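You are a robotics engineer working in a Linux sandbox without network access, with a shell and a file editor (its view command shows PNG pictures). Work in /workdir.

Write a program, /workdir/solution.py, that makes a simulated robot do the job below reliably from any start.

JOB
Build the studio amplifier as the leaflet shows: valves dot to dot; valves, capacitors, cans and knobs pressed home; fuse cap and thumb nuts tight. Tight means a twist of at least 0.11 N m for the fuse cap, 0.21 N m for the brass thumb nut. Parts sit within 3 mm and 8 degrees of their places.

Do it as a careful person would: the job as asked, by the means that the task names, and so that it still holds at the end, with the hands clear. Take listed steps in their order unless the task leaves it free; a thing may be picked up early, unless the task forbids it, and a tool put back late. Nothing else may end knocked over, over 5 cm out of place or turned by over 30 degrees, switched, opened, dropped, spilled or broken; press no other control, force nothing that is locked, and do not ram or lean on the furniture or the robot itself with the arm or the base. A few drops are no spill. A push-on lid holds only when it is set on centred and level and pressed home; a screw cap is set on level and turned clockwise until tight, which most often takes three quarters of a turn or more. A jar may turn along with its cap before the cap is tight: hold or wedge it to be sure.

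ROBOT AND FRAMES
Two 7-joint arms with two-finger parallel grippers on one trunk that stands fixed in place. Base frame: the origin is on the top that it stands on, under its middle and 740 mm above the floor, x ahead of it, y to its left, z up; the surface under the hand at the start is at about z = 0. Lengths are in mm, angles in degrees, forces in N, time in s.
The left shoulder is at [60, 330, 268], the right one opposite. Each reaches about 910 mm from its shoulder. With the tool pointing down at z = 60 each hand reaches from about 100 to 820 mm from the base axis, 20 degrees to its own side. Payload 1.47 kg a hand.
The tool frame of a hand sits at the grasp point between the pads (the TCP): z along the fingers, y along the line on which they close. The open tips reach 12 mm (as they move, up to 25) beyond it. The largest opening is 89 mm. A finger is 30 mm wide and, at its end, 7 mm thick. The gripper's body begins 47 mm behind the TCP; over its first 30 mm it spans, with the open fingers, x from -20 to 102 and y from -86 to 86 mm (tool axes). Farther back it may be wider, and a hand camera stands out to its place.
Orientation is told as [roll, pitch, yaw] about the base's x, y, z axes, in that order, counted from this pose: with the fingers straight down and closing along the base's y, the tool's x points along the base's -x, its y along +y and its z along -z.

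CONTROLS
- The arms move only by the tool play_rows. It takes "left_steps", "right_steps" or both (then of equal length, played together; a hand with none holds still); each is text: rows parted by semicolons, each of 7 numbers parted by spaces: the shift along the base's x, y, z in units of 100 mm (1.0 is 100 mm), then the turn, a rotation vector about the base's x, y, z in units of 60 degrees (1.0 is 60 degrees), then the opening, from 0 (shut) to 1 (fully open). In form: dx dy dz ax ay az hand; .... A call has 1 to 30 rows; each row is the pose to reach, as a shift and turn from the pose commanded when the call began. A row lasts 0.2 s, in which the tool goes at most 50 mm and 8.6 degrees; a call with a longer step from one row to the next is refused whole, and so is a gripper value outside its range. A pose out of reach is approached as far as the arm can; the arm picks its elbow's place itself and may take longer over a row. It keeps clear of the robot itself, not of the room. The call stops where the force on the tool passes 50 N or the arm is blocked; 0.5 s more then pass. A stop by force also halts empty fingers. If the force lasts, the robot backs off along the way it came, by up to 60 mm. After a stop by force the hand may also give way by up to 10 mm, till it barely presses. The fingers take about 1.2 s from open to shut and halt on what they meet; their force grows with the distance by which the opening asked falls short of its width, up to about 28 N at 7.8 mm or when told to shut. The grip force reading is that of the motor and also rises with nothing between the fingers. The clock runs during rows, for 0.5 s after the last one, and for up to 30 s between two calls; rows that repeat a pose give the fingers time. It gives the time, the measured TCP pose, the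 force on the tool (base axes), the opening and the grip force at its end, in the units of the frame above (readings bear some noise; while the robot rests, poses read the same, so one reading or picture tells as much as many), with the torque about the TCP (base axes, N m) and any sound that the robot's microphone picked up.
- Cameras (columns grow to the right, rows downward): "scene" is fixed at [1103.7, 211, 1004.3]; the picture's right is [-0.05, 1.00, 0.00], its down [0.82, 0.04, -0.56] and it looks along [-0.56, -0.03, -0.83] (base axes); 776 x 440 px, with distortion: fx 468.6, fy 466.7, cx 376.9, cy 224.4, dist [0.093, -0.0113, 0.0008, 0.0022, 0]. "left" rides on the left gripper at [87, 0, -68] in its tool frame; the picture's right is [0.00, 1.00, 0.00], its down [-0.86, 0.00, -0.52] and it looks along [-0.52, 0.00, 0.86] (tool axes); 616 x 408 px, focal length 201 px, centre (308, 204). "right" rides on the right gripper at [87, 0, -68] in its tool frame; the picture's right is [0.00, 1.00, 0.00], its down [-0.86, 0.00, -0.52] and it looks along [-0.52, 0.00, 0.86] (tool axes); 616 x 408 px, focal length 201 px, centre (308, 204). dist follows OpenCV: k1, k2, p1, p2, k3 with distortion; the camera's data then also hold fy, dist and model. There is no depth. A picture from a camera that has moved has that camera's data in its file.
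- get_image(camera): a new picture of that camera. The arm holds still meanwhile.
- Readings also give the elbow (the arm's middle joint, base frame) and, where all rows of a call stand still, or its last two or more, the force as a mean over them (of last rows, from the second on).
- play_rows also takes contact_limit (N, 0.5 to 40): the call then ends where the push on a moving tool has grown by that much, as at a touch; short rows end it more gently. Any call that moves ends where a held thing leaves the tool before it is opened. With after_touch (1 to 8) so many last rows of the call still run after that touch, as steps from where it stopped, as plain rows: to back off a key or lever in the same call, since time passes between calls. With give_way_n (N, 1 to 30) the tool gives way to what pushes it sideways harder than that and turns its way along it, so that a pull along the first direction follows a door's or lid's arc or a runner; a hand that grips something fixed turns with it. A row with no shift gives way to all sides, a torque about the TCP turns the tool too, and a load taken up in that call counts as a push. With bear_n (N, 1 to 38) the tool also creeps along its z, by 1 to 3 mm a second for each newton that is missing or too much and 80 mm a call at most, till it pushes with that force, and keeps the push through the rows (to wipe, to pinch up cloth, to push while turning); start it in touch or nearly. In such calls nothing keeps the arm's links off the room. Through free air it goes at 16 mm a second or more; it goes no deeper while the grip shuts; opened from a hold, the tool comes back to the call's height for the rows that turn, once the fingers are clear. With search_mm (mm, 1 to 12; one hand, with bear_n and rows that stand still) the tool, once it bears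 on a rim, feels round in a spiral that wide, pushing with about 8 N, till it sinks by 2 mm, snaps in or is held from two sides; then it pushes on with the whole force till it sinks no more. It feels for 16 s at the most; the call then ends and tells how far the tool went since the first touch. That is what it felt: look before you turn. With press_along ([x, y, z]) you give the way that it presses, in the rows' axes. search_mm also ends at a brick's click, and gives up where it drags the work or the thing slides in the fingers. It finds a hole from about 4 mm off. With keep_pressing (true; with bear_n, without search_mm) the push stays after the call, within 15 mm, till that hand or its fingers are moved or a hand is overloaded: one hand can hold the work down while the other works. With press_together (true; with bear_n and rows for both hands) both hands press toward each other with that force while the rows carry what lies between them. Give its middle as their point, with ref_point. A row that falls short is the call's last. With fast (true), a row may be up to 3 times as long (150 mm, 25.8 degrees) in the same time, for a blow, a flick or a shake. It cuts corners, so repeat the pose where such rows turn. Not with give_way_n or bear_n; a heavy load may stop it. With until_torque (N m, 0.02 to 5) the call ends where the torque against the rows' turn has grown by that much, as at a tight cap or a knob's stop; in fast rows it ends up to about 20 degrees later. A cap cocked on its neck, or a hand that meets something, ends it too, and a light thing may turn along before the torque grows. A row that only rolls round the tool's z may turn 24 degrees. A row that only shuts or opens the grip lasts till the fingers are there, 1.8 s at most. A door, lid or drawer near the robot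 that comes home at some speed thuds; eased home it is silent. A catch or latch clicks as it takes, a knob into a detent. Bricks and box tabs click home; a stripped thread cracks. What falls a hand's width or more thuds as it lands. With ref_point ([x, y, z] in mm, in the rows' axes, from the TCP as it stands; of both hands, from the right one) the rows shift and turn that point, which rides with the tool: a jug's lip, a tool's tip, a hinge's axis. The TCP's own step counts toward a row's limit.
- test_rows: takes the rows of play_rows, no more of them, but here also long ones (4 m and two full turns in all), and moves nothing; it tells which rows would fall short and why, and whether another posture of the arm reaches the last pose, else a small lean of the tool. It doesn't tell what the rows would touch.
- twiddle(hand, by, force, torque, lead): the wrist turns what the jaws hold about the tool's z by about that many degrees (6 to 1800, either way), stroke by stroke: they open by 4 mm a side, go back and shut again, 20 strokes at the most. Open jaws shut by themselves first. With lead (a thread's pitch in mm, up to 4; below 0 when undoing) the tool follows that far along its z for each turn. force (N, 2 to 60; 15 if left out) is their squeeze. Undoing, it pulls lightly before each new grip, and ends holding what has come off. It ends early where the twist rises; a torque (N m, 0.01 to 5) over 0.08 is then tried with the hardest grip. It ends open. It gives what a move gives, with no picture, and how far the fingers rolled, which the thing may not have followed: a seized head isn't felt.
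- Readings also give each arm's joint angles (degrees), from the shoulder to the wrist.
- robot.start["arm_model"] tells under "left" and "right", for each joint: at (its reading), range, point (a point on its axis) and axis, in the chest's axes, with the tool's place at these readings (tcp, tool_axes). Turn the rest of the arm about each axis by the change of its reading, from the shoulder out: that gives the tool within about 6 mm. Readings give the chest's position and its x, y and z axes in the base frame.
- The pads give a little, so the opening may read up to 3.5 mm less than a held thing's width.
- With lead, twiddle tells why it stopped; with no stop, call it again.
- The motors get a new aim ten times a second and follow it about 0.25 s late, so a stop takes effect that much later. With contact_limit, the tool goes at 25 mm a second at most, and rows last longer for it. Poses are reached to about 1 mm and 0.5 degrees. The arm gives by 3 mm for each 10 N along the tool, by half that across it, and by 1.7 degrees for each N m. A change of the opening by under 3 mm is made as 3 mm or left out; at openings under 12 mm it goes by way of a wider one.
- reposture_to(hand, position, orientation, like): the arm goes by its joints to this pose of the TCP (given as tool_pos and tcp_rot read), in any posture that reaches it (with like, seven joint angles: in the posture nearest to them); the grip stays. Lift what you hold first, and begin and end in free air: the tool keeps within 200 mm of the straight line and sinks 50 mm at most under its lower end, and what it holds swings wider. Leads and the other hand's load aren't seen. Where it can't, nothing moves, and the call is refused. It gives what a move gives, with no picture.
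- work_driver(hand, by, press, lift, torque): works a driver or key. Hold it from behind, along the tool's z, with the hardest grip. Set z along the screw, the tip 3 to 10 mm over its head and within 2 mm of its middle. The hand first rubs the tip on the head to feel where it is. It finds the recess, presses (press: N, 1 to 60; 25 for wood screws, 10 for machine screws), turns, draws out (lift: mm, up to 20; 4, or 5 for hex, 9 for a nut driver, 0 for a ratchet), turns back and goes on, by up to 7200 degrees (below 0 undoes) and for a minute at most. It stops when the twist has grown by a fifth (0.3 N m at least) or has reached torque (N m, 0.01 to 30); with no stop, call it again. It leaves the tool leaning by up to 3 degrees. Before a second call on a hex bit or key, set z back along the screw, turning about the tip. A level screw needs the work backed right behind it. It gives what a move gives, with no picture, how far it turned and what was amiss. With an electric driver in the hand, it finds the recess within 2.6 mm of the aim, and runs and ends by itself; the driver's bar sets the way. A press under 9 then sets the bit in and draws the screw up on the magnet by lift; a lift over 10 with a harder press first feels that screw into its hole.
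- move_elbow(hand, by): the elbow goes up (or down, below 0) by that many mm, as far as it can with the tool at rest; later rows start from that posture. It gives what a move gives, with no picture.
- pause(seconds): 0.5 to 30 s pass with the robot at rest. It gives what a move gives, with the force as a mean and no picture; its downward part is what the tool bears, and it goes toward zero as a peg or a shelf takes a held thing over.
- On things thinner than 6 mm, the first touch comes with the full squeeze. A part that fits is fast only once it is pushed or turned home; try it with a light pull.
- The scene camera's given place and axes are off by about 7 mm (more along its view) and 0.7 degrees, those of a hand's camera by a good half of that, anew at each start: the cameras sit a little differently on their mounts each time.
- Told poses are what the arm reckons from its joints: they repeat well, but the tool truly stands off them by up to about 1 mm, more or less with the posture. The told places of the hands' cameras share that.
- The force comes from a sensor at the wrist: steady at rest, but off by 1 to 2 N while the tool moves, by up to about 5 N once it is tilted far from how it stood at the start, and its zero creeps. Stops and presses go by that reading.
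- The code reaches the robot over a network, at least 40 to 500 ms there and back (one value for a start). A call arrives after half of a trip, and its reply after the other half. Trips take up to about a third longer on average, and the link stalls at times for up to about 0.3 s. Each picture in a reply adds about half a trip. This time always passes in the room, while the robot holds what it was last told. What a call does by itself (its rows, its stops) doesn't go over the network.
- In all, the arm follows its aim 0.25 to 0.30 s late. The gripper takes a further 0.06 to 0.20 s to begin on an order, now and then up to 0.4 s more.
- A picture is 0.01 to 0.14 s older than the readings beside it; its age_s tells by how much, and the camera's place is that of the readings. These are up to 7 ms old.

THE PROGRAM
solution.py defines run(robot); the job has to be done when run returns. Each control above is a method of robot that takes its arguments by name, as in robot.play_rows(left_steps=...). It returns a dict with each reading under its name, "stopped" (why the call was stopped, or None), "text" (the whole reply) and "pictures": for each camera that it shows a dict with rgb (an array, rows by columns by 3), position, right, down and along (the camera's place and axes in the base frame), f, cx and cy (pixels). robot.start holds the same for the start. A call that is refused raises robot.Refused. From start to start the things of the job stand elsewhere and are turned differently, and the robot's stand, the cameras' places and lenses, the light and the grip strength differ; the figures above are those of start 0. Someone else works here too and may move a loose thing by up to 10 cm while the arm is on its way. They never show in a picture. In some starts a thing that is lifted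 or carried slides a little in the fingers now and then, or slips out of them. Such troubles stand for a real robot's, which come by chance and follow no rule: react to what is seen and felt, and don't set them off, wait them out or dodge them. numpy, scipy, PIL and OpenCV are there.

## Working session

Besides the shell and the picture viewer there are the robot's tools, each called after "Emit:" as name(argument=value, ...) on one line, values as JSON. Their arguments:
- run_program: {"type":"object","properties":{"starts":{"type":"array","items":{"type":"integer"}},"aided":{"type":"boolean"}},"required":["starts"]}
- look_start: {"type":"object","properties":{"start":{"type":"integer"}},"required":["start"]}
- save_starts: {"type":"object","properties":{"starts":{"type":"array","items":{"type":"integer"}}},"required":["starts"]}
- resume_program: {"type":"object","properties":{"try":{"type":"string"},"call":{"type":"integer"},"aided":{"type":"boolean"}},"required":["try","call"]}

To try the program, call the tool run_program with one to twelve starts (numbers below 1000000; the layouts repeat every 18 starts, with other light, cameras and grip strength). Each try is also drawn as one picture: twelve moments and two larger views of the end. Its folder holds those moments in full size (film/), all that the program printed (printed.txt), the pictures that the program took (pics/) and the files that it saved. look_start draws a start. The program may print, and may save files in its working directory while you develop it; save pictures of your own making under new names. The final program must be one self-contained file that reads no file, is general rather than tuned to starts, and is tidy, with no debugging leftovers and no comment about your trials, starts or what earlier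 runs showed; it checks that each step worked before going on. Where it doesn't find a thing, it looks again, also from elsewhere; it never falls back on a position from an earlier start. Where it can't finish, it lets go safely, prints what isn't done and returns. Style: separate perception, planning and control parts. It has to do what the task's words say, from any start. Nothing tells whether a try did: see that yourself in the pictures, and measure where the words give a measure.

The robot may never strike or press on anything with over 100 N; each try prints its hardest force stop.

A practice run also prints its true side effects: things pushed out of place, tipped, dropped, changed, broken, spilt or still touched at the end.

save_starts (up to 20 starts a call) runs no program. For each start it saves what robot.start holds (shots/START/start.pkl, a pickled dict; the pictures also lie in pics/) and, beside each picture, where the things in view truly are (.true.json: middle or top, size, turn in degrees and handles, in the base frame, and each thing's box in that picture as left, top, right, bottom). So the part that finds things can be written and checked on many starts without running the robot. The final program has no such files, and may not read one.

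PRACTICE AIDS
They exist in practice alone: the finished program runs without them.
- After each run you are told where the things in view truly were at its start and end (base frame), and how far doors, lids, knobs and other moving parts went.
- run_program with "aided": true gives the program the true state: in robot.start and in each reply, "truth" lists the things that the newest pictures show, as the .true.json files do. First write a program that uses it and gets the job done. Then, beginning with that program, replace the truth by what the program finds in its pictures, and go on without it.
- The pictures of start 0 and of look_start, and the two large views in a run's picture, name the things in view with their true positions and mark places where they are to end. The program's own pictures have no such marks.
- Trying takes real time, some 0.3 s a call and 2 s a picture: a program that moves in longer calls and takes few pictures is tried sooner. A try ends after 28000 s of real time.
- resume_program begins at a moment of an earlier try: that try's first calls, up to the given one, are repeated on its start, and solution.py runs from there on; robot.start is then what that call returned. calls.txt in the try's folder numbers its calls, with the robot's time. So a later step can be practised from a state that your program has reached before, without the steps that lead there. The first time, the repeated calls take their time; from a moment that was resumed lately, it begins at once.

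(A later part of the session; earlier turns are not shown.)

```bash
cd /workdir; cat src/35_parts.py src/40_views.py
```

```text
class Curve:
    """A smooth surface of revolution, given by (radius, height) pairs from the bottom up."""

    def __init__(self, *profile, brighter=+1):
        profile, self.brighter = np.array(profile, float), brighter
        run = np.r_[0, np.cumsum(norm(np.diff(profile, axis=0)))]
        at = np.linspace(0, run[-1], int(run[-1] / 2.5) + 2)
        rings = np.stack([np.interp(at, run, column) for column in profile.T], axis=1)
        slope = unit(np.gradient(rings, axis=0))[:, None, :, None]
        out = spokes(np.arange(0, 360, 10))
        self.points = rings[:, None, :1] * out + rings[:, None, 1:] * Z
        self.normals = slope[:, :, 1] * out - slope[:, :, 0] * Z

    def contour(self, eye):
        """Where the surface turns away from an eye."""
        table = np.dstack([np.sum(self.normals * (eye - self.points), axis=-1), self.points, self.normals])
        found = []
        for a, b in ((table[:-1], table[1:]), (table, np.roll(table, 1, axis=1))):
            crossing = a[..., 0] * b[..., 0] < 0
            a, b = a[crossing], b[crossing]
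            found.append(a + (b - a) * (a[:, :1] / (a[:, :1] - b[:, :1])))
        points, normals = np.split(np.concatenate(found)[:, 1:], 2, axis=1)
        return Edges(points, unit(np.cross(normals, points - eye)), np.stack([normals] * 2, axis=1),
                     self.brighter * normals)


def dome(radius, height, top):
    return [(radius * np.cos(a), height + (top - height) * np.sin(a)) for a in np.linspace(0, 1.45, 8)]


def top_rim(radius, height):
    return Edges.circle((0, 0, height), radius, faces=((0, 1), (1, 0)), spacing=2.5)


def bottom_rim(radius, height, brighter=+1):
    return Edges.circle((0, 0, height), radius, brighter, faces=((0, -1), (1, 0)), spacing=2.5)


def disc(radius, height, brighter=0, x=0):
    return Edges.circle((x, 0, height), radius, brighter, spacing=2.0)


@dataclass
class Mark:
    """What tells which way round a part is: points that show lighter than some others beside them."""
    light: np.ndarray
    dark: np.ndarray
    normal: np.ndarray
    least_contrast: float
    band: tuple              # the heights between which the part's outline lies near the mark

    @property
    def face(self):
        return ("foot", "side", "top")[int(self.normal[2]) + 1]


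def dot(radius):
    """The white dot on a valve's base."""
    def patch(*sizes):
        flat = np.concatenate([size * spokes(np.arange(0, 360, 30)) for size in sizes])
        return radius * spokes(np.degrees(flat[:, 0] / radius) - 90) + (29.6 + flat[:, 1:2]) * Z

    return Mark(patch(1.2, 2.8), patch(6, 7), -Y, 0.12, (14, 42))


def beside(points, shift):
    return np.vstack([points + shift, points - shift])


POINTER_LINE = np.array([(0, y, 18.45) for y in np.arange(3.5, 8.1, 0.75)])
POINTER = Mark(beside(POINTER_LINE, 1.8 * X), POINTER_LINE, Z, 0.03, (17, 19))
PIN_LINES = beside(np.arange(0, 10)[:, None] * Z, 6 * X)
PINS = Mark(PIN_LINES, np.vstack([beside(PIN_LINES, 3 * X), beside(PIN_LINES, 3 * Y)]), -Z, 0.08, (12, 30))


@dataclass(eq=False)
class Kind:
    """A sort of part. Its frame has its origin at its foot, z along its axis and a valve's dot toward -y."""
    name: str
    solids: list
    curves: list
    rims: list
    cues: list               # (point, colour): what pictures show there; the first one is searched for
    shows: float             # the least share of its outline that a close picture of it shows
    sunk: float = 0.0        # how deep it stands in a tray's hole
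    mark: Mark = None

    @cached_property
    def height(self):
        return max(solid.pose[2, 3] + solid.half[2] for solid in self.solids)

    @cached_property
    def radius(self):
        return max(solid.half[1] for solid in self.solids)

    @property
    def width(self):
        return 2 * self.radius

    def marked_on(self, *faces):
        return self.mark is not None and self.mark.face in faces

    @cached_property
    def surround(self):
        """Points beside the first cue that lie clear of the part."""
        reach = np.max([solid.half for solid in self.solids], axis=0) + 7
        return self.cues[0][0] + reach * spokes([0, 90, 180, 270])

    def outline(self, eye):
        return Edges.join([rim.facing(eye) for rim in self.rims] + [curve.contour(eye) for curve in self.curves])


def stack(*steps):
    """Cylinders on one another, each as (radius, top), from the foot up."""
    return [Solid.cylinder(0, 0, bottom, top, radius)
            for bottom, (radius, top) in zip([0] + [top for _, top in steps], steps)]


def on_axis(*cues):
    return [(height * Z, colour) for height, colour in cues]


KNOB = Kind("knob", stack((13, 18)), [Curve((12.5, 0), (12.5, 15))], [bottom_rim(12.6, 0.6), disc(9.2, 17.9, -1)],
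            on_axis((5, "dim"), (18, "brass")), 0.38, mark=POINTER)
FUSE = Kind("fuse", stack((5, 38)), [Curve((4.8, 0), (4.8, 37), brighter=0)], [top_rim(4.8, 37.6), bottom_rim(4.8, 0.5, 0)],
            on_axis((35, "detail"), (26, "detail"), (17, "detail")), 0.24, sunk=15)
CAP = Kind("fuse cap", stack((12.7, 26)), [Curve((12.4, 0), (12.4, 25))], [top_rim(12.4, 25.6), bottom_rim(12.4, 0.5)],
           on_axis((13, "red"), (3, "red"), (23, "red")), 0.36)
CAPACITOR = Kind("capacitor", stack((9, 13), (16.5, 85)), [Curve((15.7, 18), (15.7, 84))],
                 [top_rim(15.9, 84), disc(13.2, 85), bottom_rim(16.2, 14.3)],
                 on_axis((48, "blue"), (30, "blue"), (66, "blue"), (13, "dark")), 0.36, sunk=13, mark=PINS)
DRIVER = Kind("driver valve", stack((9, 14), (14.5, 38), (13.5, 80)),
              [Curve((14.1, 15), (14.1, 38)), Curve((13.4, 38), *dome(13.5, 68, 80.4))],
              [bottom_rim(14.2, 15), top_rim(14.4, 38.3)],
              on_axis((26, "dark"), (48, "dim"), (58, "dim"), (72, "detail")), 0.25, sunk=14, mark=dot(14.0))
CAN = Kind("shield can", stack((21.8, 74)), [Curve((20.7, 0), (20.7, 74), brighter=0)],
           [top_rim(20.9, 74), disc(7.7, 74, +1), bottom_rim(20.8, 0.6, 0)],
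           [(74 * Z, "dark"), *((74 * Z + 15 * out, "metal") for out in spokes([0, 90, 180, 270]))], 0.31)
OUTPUT = Kind("output valve", stack((9, 14), (16.5, 45), (22.5, 98), (15, 117)),
              [Curve((16.4, 15), (16.4, 39)),
               Curve((15, 39), (16.8, 50), (20.8, 66), (22.6, 79), (20.9, 88), (15.6, 98), *dome(14.3, 104, 118))],
              [bottom_rim(16.4, 15), top_rim(16.3, 39.4)],
              on_axis((26, "brown"), (58, "dim"), (76, "dim"), (108, "detail")), 0.23, sunk=14, mark=dot(16.5))
RECTIFIER = Kind("rectifier valve", stack((9, 14), (16.5, 39), (18, 107)),
                 [Curve((16.4, 15), (16.4, 39)), Curve((15.2, 39), (18.1, 47), *dome(18, 91, 108))],
                 [bottom_rim(16.4, 15), top_rim(16.2, 39.5)],
                 on_axis((26, "red"), (58, "dim"), (74, "dim"), (98, "detail")), 0.23, sunk=14, mark=dot(16.5))
GUARD = Kind("valve guard", [Solid.box((-116, -28, 0), (116, 28, 21))], [],
             [Edges.rectangle(116, 28, 21, faces=((0, 1), (1, 0)), spacing=4),
              *(disc(3.6, 21, x=x) for x, _ in POSTS)],
             [(np.array([x, y, 18.0]), "dim") for x in (0, -110, 110) for y in (0, -20, 20)], 0.48)
NUT = Kind("thumb nut", stack((14.3, 16)), [Curve((14, 7), (14, 15), brighter=0)],
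           [top_rim(13.8, 15.5), bottom_rim(13.9, 7, 0), disc(3, 15.9, +1)],
           [(13 * Z, "brass"), *((16 * Z + 9 * out, "brass") for out in spokes([0, 90, 180, 270]))], 0.22)

STOCK = {VALVE_TRAY: [CAPACITOR, DRIVER, OUTPUT] * 2 + [RECTIFIER],
         SMALL_TRAY: [KNOB] * 3 + [FUSE, CAP, GUARD] + [CAN, NUT] * 2}

# ======================================================================================================================
# Perception: pictures and outlines
# ======================================================================================================================

COLOURS = ["blue", "red", "brown", "dark", "dim", "brass", "metal", "wood", "detail"]


@dataclass
class Mount:
    """What has been learned about a camera: how it sits off its told place, and how it shows the white plate."""
    error: np.ndarray = field(default_factory=pose_of)
    white: np.ndarray = field(default_factory=lambda: np.ones(3))


class View:
    """A picture with the camera that took it and whatever of the hand stands in its way."""

    def __init__(self, picture, mount, blind=()):
        self.rgb, self.focal = picture["rgb"], picture["f"]
        self.centre = np.array([picture["cx"], picture["cy"]]) - 0.5
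        if "dist" in picture:
            given = np.array([[self.focal, 0, self.centre[0]], [0, picture["fy"], self.centre[1]], [0, 0, 1]])
            wanted = np.array([[self.focal, 0, self.centre[0]], [0, self.focal, self.centre[1]], [0, 0, 1]])
            self.rgb = cv2.undistort(self.rgb, given, np.array(picture["dist"], float), None, wanted)
        axes = Rotation.from_matrix(np.array([picture["right"], picture["down"], picture["along"]]).T).as_matrix()
        self.told, self.mount, self.blind = pose_of(picture["position"], axes), mount, list(blind)

    @property
    def pose(self):
        return self.told @ self.mount.error

    @property
    def eye(self):
        return self.pose[:3, 3]

    def project(self, points):
        """Pixels of the points; those behind the camera land outside the picture."""
        local = unplace(self.pose, points)
        return np.where(local[..., 2:] > 10, local[..., :2] / np.maximum(local[..., 2:], 10) * self.focal + self.centre, -99)

    def contains(self, pixels, border=2):
        height, width = self.rgb.shape[:2]
        return ((pixels >= border) & (pixels < np.array([width, height]) - 1 - border)).all(axis=-1)

    def sees(self, points, solids=()):
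        unhidden = free_range([*self.blind, *solids], self.eye, points) > norm(points - self.eye) - 1.5
        return self.contains(self.project(points)) & unhidden

    def depths(self, solids, coarse):
        """The depth at which the solids begin, for a coarser picture."""
        height, width = self.rgb.shape[:2]
        pixels = np.stack(np.meshgrid(np.arange(0, width + coarse, coarse), np.arange(0, height + coarse, coarse)), axis=-1)
        rays = np.dstack([(pixels - self.centre) / self.focal, np.ones(pixels.shape[:2])])
        depths = free_range([*self.blind, *solids], self.eye, place(self.pose, rays)) / norm(rays)
        return np.minimum(depths, 5000).astype(np.float32)

    def read(self, image, pixels):
        """An image of the picture's size, read between its pixels."""
        flat = np.asarray(pixels, np.float32).reshape(-1, 2)
        rows = np.resize(flat, (len(flat) // 1024 + 1, 1024, 2))
        values = cv2.remap(image, rows, None, cv2.INTER_LINEAR, borderMode=cv2.BORDER_REPLICATE)
        return values.reshape(-1, *image.shape[2:])[:len(flat)].reshape(pixels.shape[:-1] + image.shape[2:])

    def at(self, image, points):
        return self.read(image, self.project(points))

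    @cached_property
    def tones(self):
        """Brightness and two colour differences, scaled so that a step looks alike in light and in shade."""
        r, g, b = np.moveaxis(np.log(cv2.GaussianBlur(self.rgb.astype(np.float32), (0, 0), 0.6) + 40), -1, 0)
        return np.dstack([(r + g + b) / 3, 0.7 * (r - g), 0.45 * (r + g - 2 * b)])

    @cached_property
    def colours(self):
        """For each kind of surface, how much (0 to 1) every pixel looks like it."""
        r, g, b = np.moveaxis(cv2.GaussianBlur((self.rgb / self.mount.white).astype(np.float32), (0, 0), 0.7) + 0.02, -1, 0)
        light, redness, blueness = np.maximum(r, np.maximum(g, b)), np.log(r / g), np.log(b / g)
        contrast = norm(self.tones - cv2.medianBlur(self.tones, 5)) + norm(self.tones - cv2.blur(self.tones, (9, 9)))
        maps = {"blue": ramp(blueness - redness, 0.25, 0.5),
                "red": ramp(redness, 0.45, 0.7) * ramp(blueness, -0.45, -0.25),
                "brown": ramp(redness, 0.22, 0.38) * ramp(blueness, -0.15, -0.3) * ramp(light, 0.6, 0.45),
                "dark": ramp(light, 0.45, 0.16) * ramp(abs(redness), 0.55, 0.35),
                "dim": ramp(light, 0.6, 0.38),
                "brass": np.maximum(ramp(blueness, -0.45, -0.65) * ramp(light, 0.28, 0.4), ramp(g, 1.05, 1.15)),
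                "metal": ramp(blueness, -0.2, -0.1) * ramp(light, 0.35, 0.5),
                "wood": ramp(redness, 0.06, 0.13) * ramp(abs(blueness + 0.33), 0.25, 0.17) * ramp(light, 0.42, 0.55),
                "detail": ramp(cv2.blur(contrast, (3, 3)), 0.03, 0.1)}
        return (255 * np.dstack([maps[name] for name in COLOURS])).astype(np.uint8)


class EdgeProbe:
    """Short scans across a body's expected edges in several views, and how they move when the body or camera does."""
    STEP = 0.5

    def __init__(self, edges_for, pose, views, solids, reach):
        self.offsets = np.arange(-reach, reach + 0.01, self.STEP)
        scans = [self.scan(edges_for(unplace(pose, view.eye)), pose, view, solids) for view in views]
        self.strength, self.body, self.camera = (np.concatenate(column) for column in zip(*scans))
        self.view_index = np.concatenate([np.full(len(scan[0]), i) for i, scan in enumerate(scans)])

    def scan(self, edges, pose, view, solids):
        points = place(pose, edges.points)
        seen = np.flatnonzero(view.sees(points, solids))
        seen = seen[np.unique(view.project(points[seen]) // 2 @ (1, 1000), return_index=True)[1]]
        points, camera = points[seen], view.pose
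        across = unit(np.cross(edges.tangents[seen] @ pose[:3, :3].T, points - view.eye))
        polarity = np.sign(np.sum(across * (edges.brighter[seen] @ pose[:3, :3].T), axis=1))
        local, local_across = unplace(camera, points), across @ camera[:3, :3]
        gain = (view.focal / local[:, 2] / norm(local_across[:, :2]))[:, None]
        steps = np.r_[self.offsets[:2] - 2 * self.STEP, self.offsets, self.offsets[-2:] + 2 * self.STEP]
        normal = unit(local_across[:, None, :2])
        pixels = view.project(points)[:, None] + steps[:, None] * normal
        one, other = (view.read(view.tones, pixels + side * normal[..., ::-1] * (1, -1)) for side in (-0.8, 0.8))
        rise = (one[:, 4:] + other[:, 4:] - one[:, :-4] - other[:, :-4]) / 2
        strength = np.maximum(norm(rise) - 0.8 * norm(one - other)[:, 2:-2], 0)
        strength *= ramp(rise[..., 0] * polarity[:, None], -0.03, 0)
        return (strength, gain * np.hstack([across, np.cross(points - pose[:3, 3], across)]),
                -gain * np.hstack([local_across, np.cross(local, local_across)]))

    @cached_property
    def peaks(self):
        """Offsets and weights (0 to 1) of the edges that each scan crosses."""
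        before, here, after = self.strength[:, :-2], self.strength[:, 1:-1], self.strength[:, 2:]
        is_peak = (here > before) & (here >= after)
        shift = 0.5 * (before - after) / np.minimum(before - 2 * here + after, -1e-6)
        weight = is_peak * here ** 2 / (here ** 2 + 0.09 ** 2)
        order = np.argsort(-weight, axis=1)[:, :5]
        offsets = self.offsets[1:-1] + self.STEP * np.clip(shift, -1, 1)
        return np.take_along_axis(offsets, order, 1), np.take_along_axis(weight, order, 1)

    def match(self, moved, width):
        """Where each scan finds its edge near the expected offset, and how well (0 to 1)."""
        offsets, weight = self.peaks
        weight = weight * np.exp(-0.5 * ((offsets - moved[:, None]) / width) ** 2)
        return np.sum(weight * offsets, axis=1) / (weight.sum(axis=1) + 1e-9), weight.max(axis=1)

    def search(self, motion):
        """The step whose motion brings most scans onto an edge, found by narrowing rounds of trials."""
        offsets, weight = self.peaks
        table = (weight[:, None] * np.exp(-0.5 * ((offsets[:, None] - self.offsets[:, None]) / 1.2) ** 2)).max(axis=2)
        chance, size = np.random.default_rng(0), motion.shape[1]
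        best = np.zeros((1, size))
        for spread, count in ((1.2, 100 * size), (0.45, 8 * size), (0.2, 8 * size)):
            trials = np.vstack([best, (best + spread * chance.normal(size=(count, *best.shape))).reshape(-1, size)])
            column = np.rint((trials @ motion.T - self.offsets[0]) / self.STEP).astype(int)
            hits = table[np.arange(len(table)), np.clip(column, 0, table.shape[1] - 1)]
            best = trials[np.argsort(0.004 * np.sum(trials ** 2, axis=1) - hits.mean(axis=1))[:6]]
        return best[0]


def freedom(shifts=(), turns=(), pivot=(0, 0, 0)):
    """The ways in which a fit may move a body, each as large as the doubt about it: shifts (mm), and turns (degrees)
    about a pivot that is given from the body's origin."""
    turns = [np.r_[np.cross(pivot, v), v] for v in np.radians(turns)]
    return np.array([np.r_[v, 0, 0, 0] for v in shifts] + turns).reshape(-1, 6).T


def nudged(pose, twist):
    return pose_of(pose[:3, 3] + twist[:3], Rotation.from_rotvec(twist[3:]).as_matrix() @ pose[:3, :3])


@dataclass
class Fit:
    pose: np.ndarray
    support: float           # the share of the expected edges that the pictures show
    count: int               # how many points on them could be seen


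def fit_outline(edges_for, pose, views, solids, body_freedom, reaches=(8, 4, 3), mount_freedom=freedom()):
    """Moves a body (and, if allowed, the mount of the views' camera) until its edges lie on those of the pictures."""
    split = body_freedom.shape[1]
    total = np.zeros(split + mount_freedom.shape[1])
    quality = np.zeros(0)
    for reach in reaches:
        probe = EdgeProbe(edges_for, pose, views, solids, reach)
        motion = np.hstack([probe.body @ body_freedom, probe.camera @ mount_freedom])
        if len(motion) < 8:
            return Fit(pose, 0.0, len(motion))
        step = probe.search(motion) if reach > 4 else np.zeros_like(total)
        for width in np.geomspace(min(reach / 3, 1.6), 0.7, 8):
            found, quality = probe.match(motion @ step, width)
            weighted = motion.T * quality / (2 * width ** 2)
            step = np.linalg.solve(weighted @ motion + np.eye(len(step)), weighted @ found - total)
        total += step
        pose = nudged(pose, body_freedom @ step[:split])
        if len(step) > split:
            views[0].mount.error = views[0].mount.error @ nudged(pose_of(), mount_freedom @ step[split:])
    return Fit(pose, float(quality.mean()), len(quality))


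# ======================================================================================================================
# Perception: the chassis and the trays
# ======================================================================================================================

def spot_chassis(views):
    """A rough pose of the chassis from the pattern of its rings, or None."""
    cell, (x0, x1, y0, y1) = 2.5, (-100, 1000, -650, 750)
    plane = np.stack(np.meshgrid(np.arange(x0, x1, cell), np.arange(y0, y1, cell), [PLATE], indexing="ij"), -1)[:, :, 0]
    radius = np.hypot(*np.mgrid[-11:12, -11:12]) * cell
    ring = cv2.GaussianBlur(1 - ((radius > RING_RADII[0]) & (radius < RING_RADII[1])).astype(np.float32), (0, 0), 0.8)
    best_score, best_pose = 0.33, None
    for view in views:
        pixels = view.project(plane)
        flat = view.read(view.rgb.min(axis=2).astype(np.float32), pixels)
        flat[:, ::2] += 4                               # keeps blank regions from matching anything
        likeness = np.pad(cv2.matchTemplate(flat, ring, cv2.TM_CCOEFF_NORMED), 11) * view.contains(pixels)
        likeness = ndimage.maximum_filter(np.maximum(likeness, 0), 3)
        peaks = np.argwhere((likeness > 0.3) & (likeness == ndimage.maximum_filter(likeness, 9)))
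        peaks = peaks[np.argsort(-likeness[tuple(peaks.T)])[:400]]
        rings = np.array([(x, y, 0) for x, y in OPEN_RINGS + DRIVER_SOCKETS], float)
        for yaw, anchor in product(range(0, 360, 2), rings[2:5]):
            cells = peaks[:, None] + np.rint(((rings - anchor) @ turn(Z, yaw).T)[:, :2] / cell).astype(int)
            scores = likeness[tuple(np.moveaxis(np.clip(cells, 0, np.array(likeness.shape) - 1), -1, 0))].mean(axis=1)
            if len(scores) and scores.max() > best_score:
                middle = plane[tuple(peaks[scores.argmax()])] * (1, 1, 0) - turn(Z, yaw) @ anchor
                best_score, best_pose = scores.max(), pose_of(middle, turn(Z, yaw))
    return best_pose


def fit_fixture(fixture, views, solids, doubt, calibrate=False):
    """Fits a fixture by its edges; with views from all round, also the mount of their camera."""
    body = freedom([doubt * X, doubt * Y], [doubt / 3 * Z])
    mount = freedom(3 * np.eye(3), 0.5 * np.eye(3)) if calibrate else freedom()
    reaches = (14, 8, 4, 3) if doubt > 5 else (6, 3)
    return fit_outline(fixture.edges.facing, fixture.pose, views, [*solids, *fixture.solids], body, reaches, mount)


def white_of(chassis, views):
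    """The colour that a camera gives to white, judged by the cream of the bare plate."""
    spots = place(chassis.pose, [(x, y, PLATE) for x in range(-40, 130, 10) for y in (-38, 34)])
    colours = np.concatenate([view.at(view.rgb, spots[view.sees(spots, chassis.solids)]) for view in views])
    return np.median(colours, axis=0) / (1.05, 1.0, 0.9)


def spot_trays(views, solids):
    """For each of the two wooden trays that shows, its likeliest pose and the likeliest one crosswise to that."""
    cell = 5.0
    plane = np.stack(np.meshgrid(np.arange(-100, 1100, cell), np.arange(-650, 800, cell), [TRAY_TOP], indexing="ij"), -1)[:, :, 0]
    votes, seen = np.zeros(plane.shape[:2]), np.full(plane.shape[:2], 1e-12)
    for view in views:
        weight = view.sees(plane, solids) / norm(plane - view.eye) ** 2
        wood, grey = np.moveaxis(view.at(view.colours, plane)[..., [COLOURS.index("wood"), COLOURS.index("metal")]] / 255, -1, 0)
        votes, seen = votes + weight * (wood - grey), seen + weight
    wood = np.clip(2 * votes / seen, -1, 1).astype(np.float32)
    around = np.stack([*np.mgrid[-45:46, -45:46] * cell, np.zeros((91, 91))], axis=-1)
    found = []
    for fixture, yaw in product((VALVE_TRAY, SMALL_TRAY), range(0, 180, 3)):
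        beyond = (np.abs(around @ turn(Z, yaw)) - fixture.shapes[0].half)[..., :2].max(axis=-1)
        inner, outer = (beyond < 0) & (beyond > -20), (beyond > 0) & (beyond < 20)
        pattern = inner / inner.sum() + 0.5 * (beyond < 0) / (beyond < 0).sum() - 1.5 * outer / outer.sum()
        scores = cv2.filter2D(wood, -1, pattern.astype(np.float32), borderType=cv2.BORDER_CONSTANT) / 3
        best = np.unravel_index(scores.argmax(), scores.shape)
        found.append((scores[best], fixture, pose_of(plane[best] * (1, 1, 0), turn(Z, yaw))))
    guesses = {}
    for score, fixture, pose in sorted(found, key=lambda entry: -entry[0]):
        near = [other for other, poses in guesses.items() if norm(poses[0][:3, 3] - pose[:3, 3]) < 200]
        if score > 0.3 and not near and fixture not in guesses:
            guesses[fixture] = [pose]
        elif near == [fixture] and all(abs(pose[:3, 0] @ other[:3, 0]) < 0.5 for other in guesses[fixture]):
            guesses[fixture].append(pose)
    return guesses


def fit_tray(fixture, guesses, views, solids):
    """The tray where its rim and holes show best, starting from each guess and from half a turn further."""
    fits = [fit_fixture(fixture.at(spun(pose, yaw)), views, solids, 8) for pose in guesses for yaw in (0, 180)]
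    return fixture.at(max(fits, key=lambda fit: fit.support).pose)
```

```bash
cd /workdir; cat src/50_finding.py src/55_bench.py
```

```text
# ======================================================================================================================
# Perception: loose parts
# ======================================================================================================================

@dataclass(eq=False)
class Part:
    kind: Kind
    pose: np.ndarray
    score: float = 1.0
    examined: bool = False   # whether it has been looked at closely from all round
    failed: tuple = ()       # the grasps to which the hands found no way

    @property
    def axis(self):
        return self.pose[:3, 2]

    @property
    def middle(self):
        return place(self.pose, self.kind.height / 2 * Z)

    @property
    def upright(self):
        return angle_between(self.axis, Z) < 6

    @property
    def solids(self):
        return [solid.placed(self.pose) for solid in self.kind.solids]

    def overlaps(self, solids):
        """Whether it would have to lie inside these solids."""
        kind = self.kind
        radius = min(kind.radius, (kind.height - kind.sunk) / 2, 14)
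        core = np.linspace(kind.sunk + radius, kind.height - radius, 6)[:, None] * Z
        return clearance(solids, place(self.pose, core)).min() < radius - 5


class ColourVolume:
    """For every cell of a block of space, how far the views that see it agree on each colour."""
    CELL = 4.0

    def __init__(self, views, solids, centre, half_span):
        self.origin = np.array([centre[0] - half_span, centre[1] - half_span, 1.0])
        self.shape = np.array([2 * half_span // self.CELL, 2 * half_span // self.CELL, 40], int)
        cells = (self.origin + self.CELL * np.indices(self.shape).reshape(3, -1).T).astype(np.float32)
        votes, total = np.zeros((len(cells), len(COLOURS)), np.float32), np.full(len(cells), 0.6, np.float32)
        for view in views:
            pose = view.pose.astype(np.float32)
            local = (cells - pose[:3, 3]) @ pose[:3, :3]
            pixels = local[:, :2] * (view.focal / np.maximum(local[:, 2:], 1)) + view.centre.astype(np.float32)
            seen = np.flatnonzero(view.contains(pixels) & (local[:, 2] > 60))
            seen = seen[view.read(ndimage.minimum_filter(view.depths(solids, 4), 2), pixels[seen] / 4) > local[seen, 2] - 3]
            aslant = ramp(norm(cells[seen, :2] - pose[:2, 3]) / pose[2, 3], -0.1, 0.45)
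            weight = aslant * np.minimum(1.1, 1.4 * view.focal / local[seen, 2]) ** 2
            votes[seen] += view.read(view.colours, pixels[seen]) * weight[:, None]
            total[seen] += weight
        self.agreement = votes / (255 * total[:, None])

    def read(self, points, colour):
        cells = np.clip(np.rint((points - self.origin) / self.CELL).astype(int), 0, self.shape - 1)
        return self.agreement[np.ravel_multi_index(np.moveaxis(cells, -1, 0), self.shape), COLOURS.index(colour)]

    def likeness(self, kind, feet, axes):
        """How well a kind's colours show, for parts at these places."""
        shown = [self.read(feet + axes @ point, colour) for point, colour in kind.cues]
        around = [self.read(feet + axes @ point, kind.cues[0][1]) for point in kind.surround]
        return np.exp(np.log(np.array(shown) + 0.1).mean(axis=0)) - 0.1 - 0.4 * np.mean(around, axis=0)

    def guesses(self, kind, ways, count, ground):
        """The likeliest distinct poses of a kind that rests in one of these ways."""
        point, colour = kind.cues[0]
        plan = self.origin * (1, 1, 0) + self.CELL * np.indices([*self.shape[:2], 1]).reshape(3, -1).T
        level, found = ground(plan), []
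        for axes, height in ways:
            cues = plan + (level + height + (axes @ point)[2])[:, None] * Z
            feet = cues[(level + height >= 0) & (self.read(cues, colour) > 0.15)] - axes @ point
            scores = self.likeness(kind, feet, axes)
            best = np.argsort(-scores)[:3000 // len(ways) + 30]
            found += [Part(kind, pose_of(feet[i], axes), scores[i]) for i in best if scores[i] > 0.12]
        found.sort(key=lambda part: -part.score)
        ends = np.array([[part.pose[:3, 3], place(part.pose, kind.cues[-1][0])] for part in found])
        chosen, free = [], np.ones(len(found), bool)
        while free.any() and len(chosen) < count:
            best = int(np.argmax(free))
            chosen.append(found[best])
            free &= norm(ends - ends[best]).max(axis=1) > min(16, 1.5 * kind.radius)
        return chosen


def resting_ways(kind):
    """The axes and the height of the foot, in groups: a part stands (perhaps in a hole), lies or leans."""
    if kind is GUARD:
        return [[(turn(Z, yaw), 0) for yaw in range(0, 180, 4)]]
    groups = [[(np.eye(3), -sunk) for sunk in {0, kind.sunk}],
              [(turn(Z, yaw) @ turn(Y, 90), kind.radius) for yaw in range(0, 360, 10)]]
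    if kind.height > 75:
        groups.append([(turn(Z, yaw) @ turn(Y, tilt), height)
                       for yaw in range(0, 360, 12) for tilt in (22, 34, 48, 66) for height in (3, 10)])
    return groups


def plausibility(axis):
    """Parts mostly stand or lie, and seldom lean."""
    return 1.0 if axis[2] > 0.9999 else 0.9 if abs(axis[2]) < 0.15 else 0.8


def fit_part(part, views, solids, doubt):
    """The part where its outline fits the views best, scored by how much of that outline shows."""
    kind, pose = part.kind, part.pose
    if part.axis[2] > 0.9999:
        ways = freedom([doubt * X, doubt * Y], [doubt / 2 * Z] if kind is GUARD else [])
    elif abs(part.axis[2]) < 0.15:
        across = np.cross(Z, part.axis)
        ways = freedom([2 * doubt * part.axis, doubt * across, 0.7 * Z], [1.5 * doubt * Z, 1.5 * across],
                       part.middle - pose[:3, 3])
    else:
        ways = freedom(doubt * np.eye(3), 1.5 * doubt * pose[:3, :2].T, part.middle - pose[:3, 3])
    fit = fit_outline(kind.outline, pose, views, solids, ways, (8, 4, 3) if doubt > 2 else (5, 3))
    return Part(kind, fit.pose, fit.support * fit.count / (fit.count + 10))


def fit_held(part, tool, pivot, view, solids):
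    """A part in the fingers where it fits a view best, and whether it has slid between the pads or swung about them."""
    (x, y, z), pivot = tool[:3, :3].T, pivot - part.pose[:3, 3]
    fits = [fit_outline(part.kind.outline, part.pose, [view], solids,
                        freedom([slid * x, 0.4 * y, slid * z], [1.4 * slid * y, 0.4 * x, 0.4 * z], pivot), reaches)
            for slid, reaches in ((1, (5, 3)), (6, (14, 8, 4, 3)))]
    slid = fits[1].support > 1.2 * fits[0].support
    return Part(part.kind, fits[slid].pose, fits[slid].support), slid


def variants(part):
    """Poses that are easily mistaken for that of a lying or leaning part."""
    cue = place(part.pose, part.kind.cues[0][0])
    if abs(part.axis[2]) < 0.15:
        poses = [swung(part.pose, turn(Z, yaw), cue) for yaw in (0, 180)]
        poses = [shifted(pose, shift * part.axis) for pose in poses for shift in (-24, -6, 6, 24)]
    else:
        poses = [swung(part.pose, turn(axis, 10), cue) for axis in spokes(np.arange(0, 360, 60))]
    return [Part(part.kind, pose) for pose in poses]


def find_parts(wanted, views, solids, centre, half_span, ground):
    """The parts that show within a square of the bench, as many of each kind as are wanted at the most."""
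    volume = ColourVolume(views, solids, centre, half_span)

    def judge(guess):
        near = sorted(views, key=lambda view: norm(view.eye - guess.middle) + 1e4 * ~view.sees(guess.middle, solids))
        part = fit_part(guess, near[:5], solids, 3)
        if 0.97 < part.axis[2] < 0.9999:
            return Part(part.kind, part.pose, 0.0)
        likeness = volume.likeness(part.kind, part.pose[:3, 3], part.pose[:3, :3])
        part.score *= np.sqrt(max(likeness, 0)) * plausibility(part.axis) * (not part.overlaps(solids))
        return part

    candidates = []
    for kind in dict.fromkeys(wanted):
        for rank, ways in enumerate(resting_ways(kind)):
            count = (60 if kind is FUSE else 3 * wanted.count(kind) + 3) // (2 if rank else 1)
            parts = sorted(map(judge, volume.guesses(kind, ways, count, ground)), key=lambda part: -part.score)
            if rank and kind.height > 75:
                parts += [judge(guess) for part in parts[:2] if part.score > 0.08 for guess in variants(part)]
            candidates += parts
    found, wanted = [], list(wanted)
    for part in sorted(candidates, key=lambda part: -part.score):
        if part.kind in wanted and part.score > 0.1 and not part.overlaps([s for other in found for s in other.solids]):
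            wanted.remove(part.kind)
            found.append(part)
    return found


# ======================================================================================================================
# Perception: which way round a part is
# ======================================================================================================================

def mark_contrast(part, view, solids):
    """For each turn of the part about its axis, how plainly a view shows its mark there, and what that counts for."""
    mark = part.kind.mark

    def near_mark(eye):
        edges = part.kind.outline(eye)
        return edges.where((edges.points[:, 2] > mark.band[0]) & (edges.points[:, 2] < mark.band[1]))

    pose = fit_outline(near_mark, part.pose, [view], solids, freedom(1.5 * part.pose[:3, :2].T), (4, 3)).pose
    turns = Rotation.from_euler("z", np.arange(360)[:, None], degrees=True).as_matrix().transpose(0, 2, 1)
    light, dark = place(pose, mark.light @ turns), place(pose, mark.dark @ turns)
    sight = view.eye - light.mean(axis=1)
    squareness = np.sum(unit(sight) * (mark.normal @ turns @ pose[:3, :3].T), axis=1)
    weight = ramp(squareness, 0.12, 0.6) * np.minimum(1, 170 / norm(sight)) ** 2 * view.sees(light.mean(axis=1), solids)
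    return view.at(view.tones, light)[..., 0].mean(axis=1) - view.at(view.tones, dark)[..., 0].mean(axis=1), weight


def read_mark(part, views, solids, within=180):
    """By how much the part's frame has to turn about its axis to lie on its mark, or None if no mark shows."""
    contrasts, weights = zip(*(mark_contrast(part, view, solids) for view in views))
    plainness = np.sum(np.multiply(contrasts, weights), axis=0) / (np.sum(weights, axis=0) + 0.15)
    best = int(np.argmax(plainness * (np.abs(wrap(np.arange(360))) <= within)))
    if plainness[best] < part.kind.mark.least_contrast:
        return None
    hump = best + np.arange(-15, 16)
    return wrap(np.average(hump, weights=np.maximum(plainness[hump % 360] - 0.6 * plainness[best], 0)))

# ======================================================================================================================
# Perception: what is known of the bench
# ======================================================================================================================

class Bench:
    """The chassis, the trays and the parts where they were last seen."""

    def __init__(self):
        self.chassis = None
        self.trays = {}          # by their models
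        self.loose = []
        self.fitted = []         # in the chassis' frame

    @property
    def fixtures(self):
        return [self.chassis, *self.trays.values()] if self.chassis else []

    @property
    def assembly(self):
        return [Part(part.kind, self.chassis.pose @ part.pose) for part in self.fitted]

    def solids(self, without=None):
        things = [*self.fixtures, *self.assembly, *(part for part in self.loose if part is not without)]
        return [BENCH, *MAST, *COLUMNS, *(solid for thing in things for solid in thing.solids)]

    def obstacles(self, without=None):
        """The solids, and the room that the hands keep out of: all that is low till both trays have been surveyed,
        and then the strip behind the work where the leaflet leans."""
        if len(self.trays) < len(STOCK):
            return [*self.solids(), Solid.box((-200, -900, 0), (1200, 900, 195))]
        valves, small = self.trays[VALVE_TRAY], self.trays[SMALL_TRAY]
        along = small.pose[:3, 3] - valves.pose[:3, 3]
        frame = pose_of(valves.pose[:3, 3] + along / 2, turn(Z, bearing(along)))
        rear = unplace(frame, small.solids[0].skin(300))[:, 1].max()
        strip = Solid.box((-120, 0, -20), (norm(along) / 2 + 270, 60, 310))
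        return [*self.solids(without), strip.placed(frame @ pose_of((rear + 45) * Y, turn(X, -28)))]

    def ground(self, points):
        """The height of what parts would rest on at these points."""
        level = np.zeros(len(points))
        for fixture in self.fixtures:
            level[fixture.solids[0].distance(points * (1, 1, 0) + Z) < 0] = fixture.top
        return level

    @property
    def missing(self):
        kinds = [kind for kinds in STOCK.values() for kind in kinds]
        for part in [*self.loose, *self.fitted]:
            kinds.remove(part.kind)
        return kinds

    def tray_of(self, kind):
        return next(self.trays[model] for model, kinds in STOCK.items() if kind in kinds)

    def add(self, part):
        """Takes in a part that was found. Till its mark is read, it counts as packed square to its tray."""
        if not part.upright:
            level = unplace(part.pose, part.pose[:3, 3] + np.cross(Z, part.axis))
            part.pose = spun(part.pose, bearing(level) - 90)
        elif part.kind is not GUARD:
            part.pose = pose_of(part.pose[:3, 3], self.tray_of(part.kind).pose[:3, :3])
        self.loose.append(part)
```

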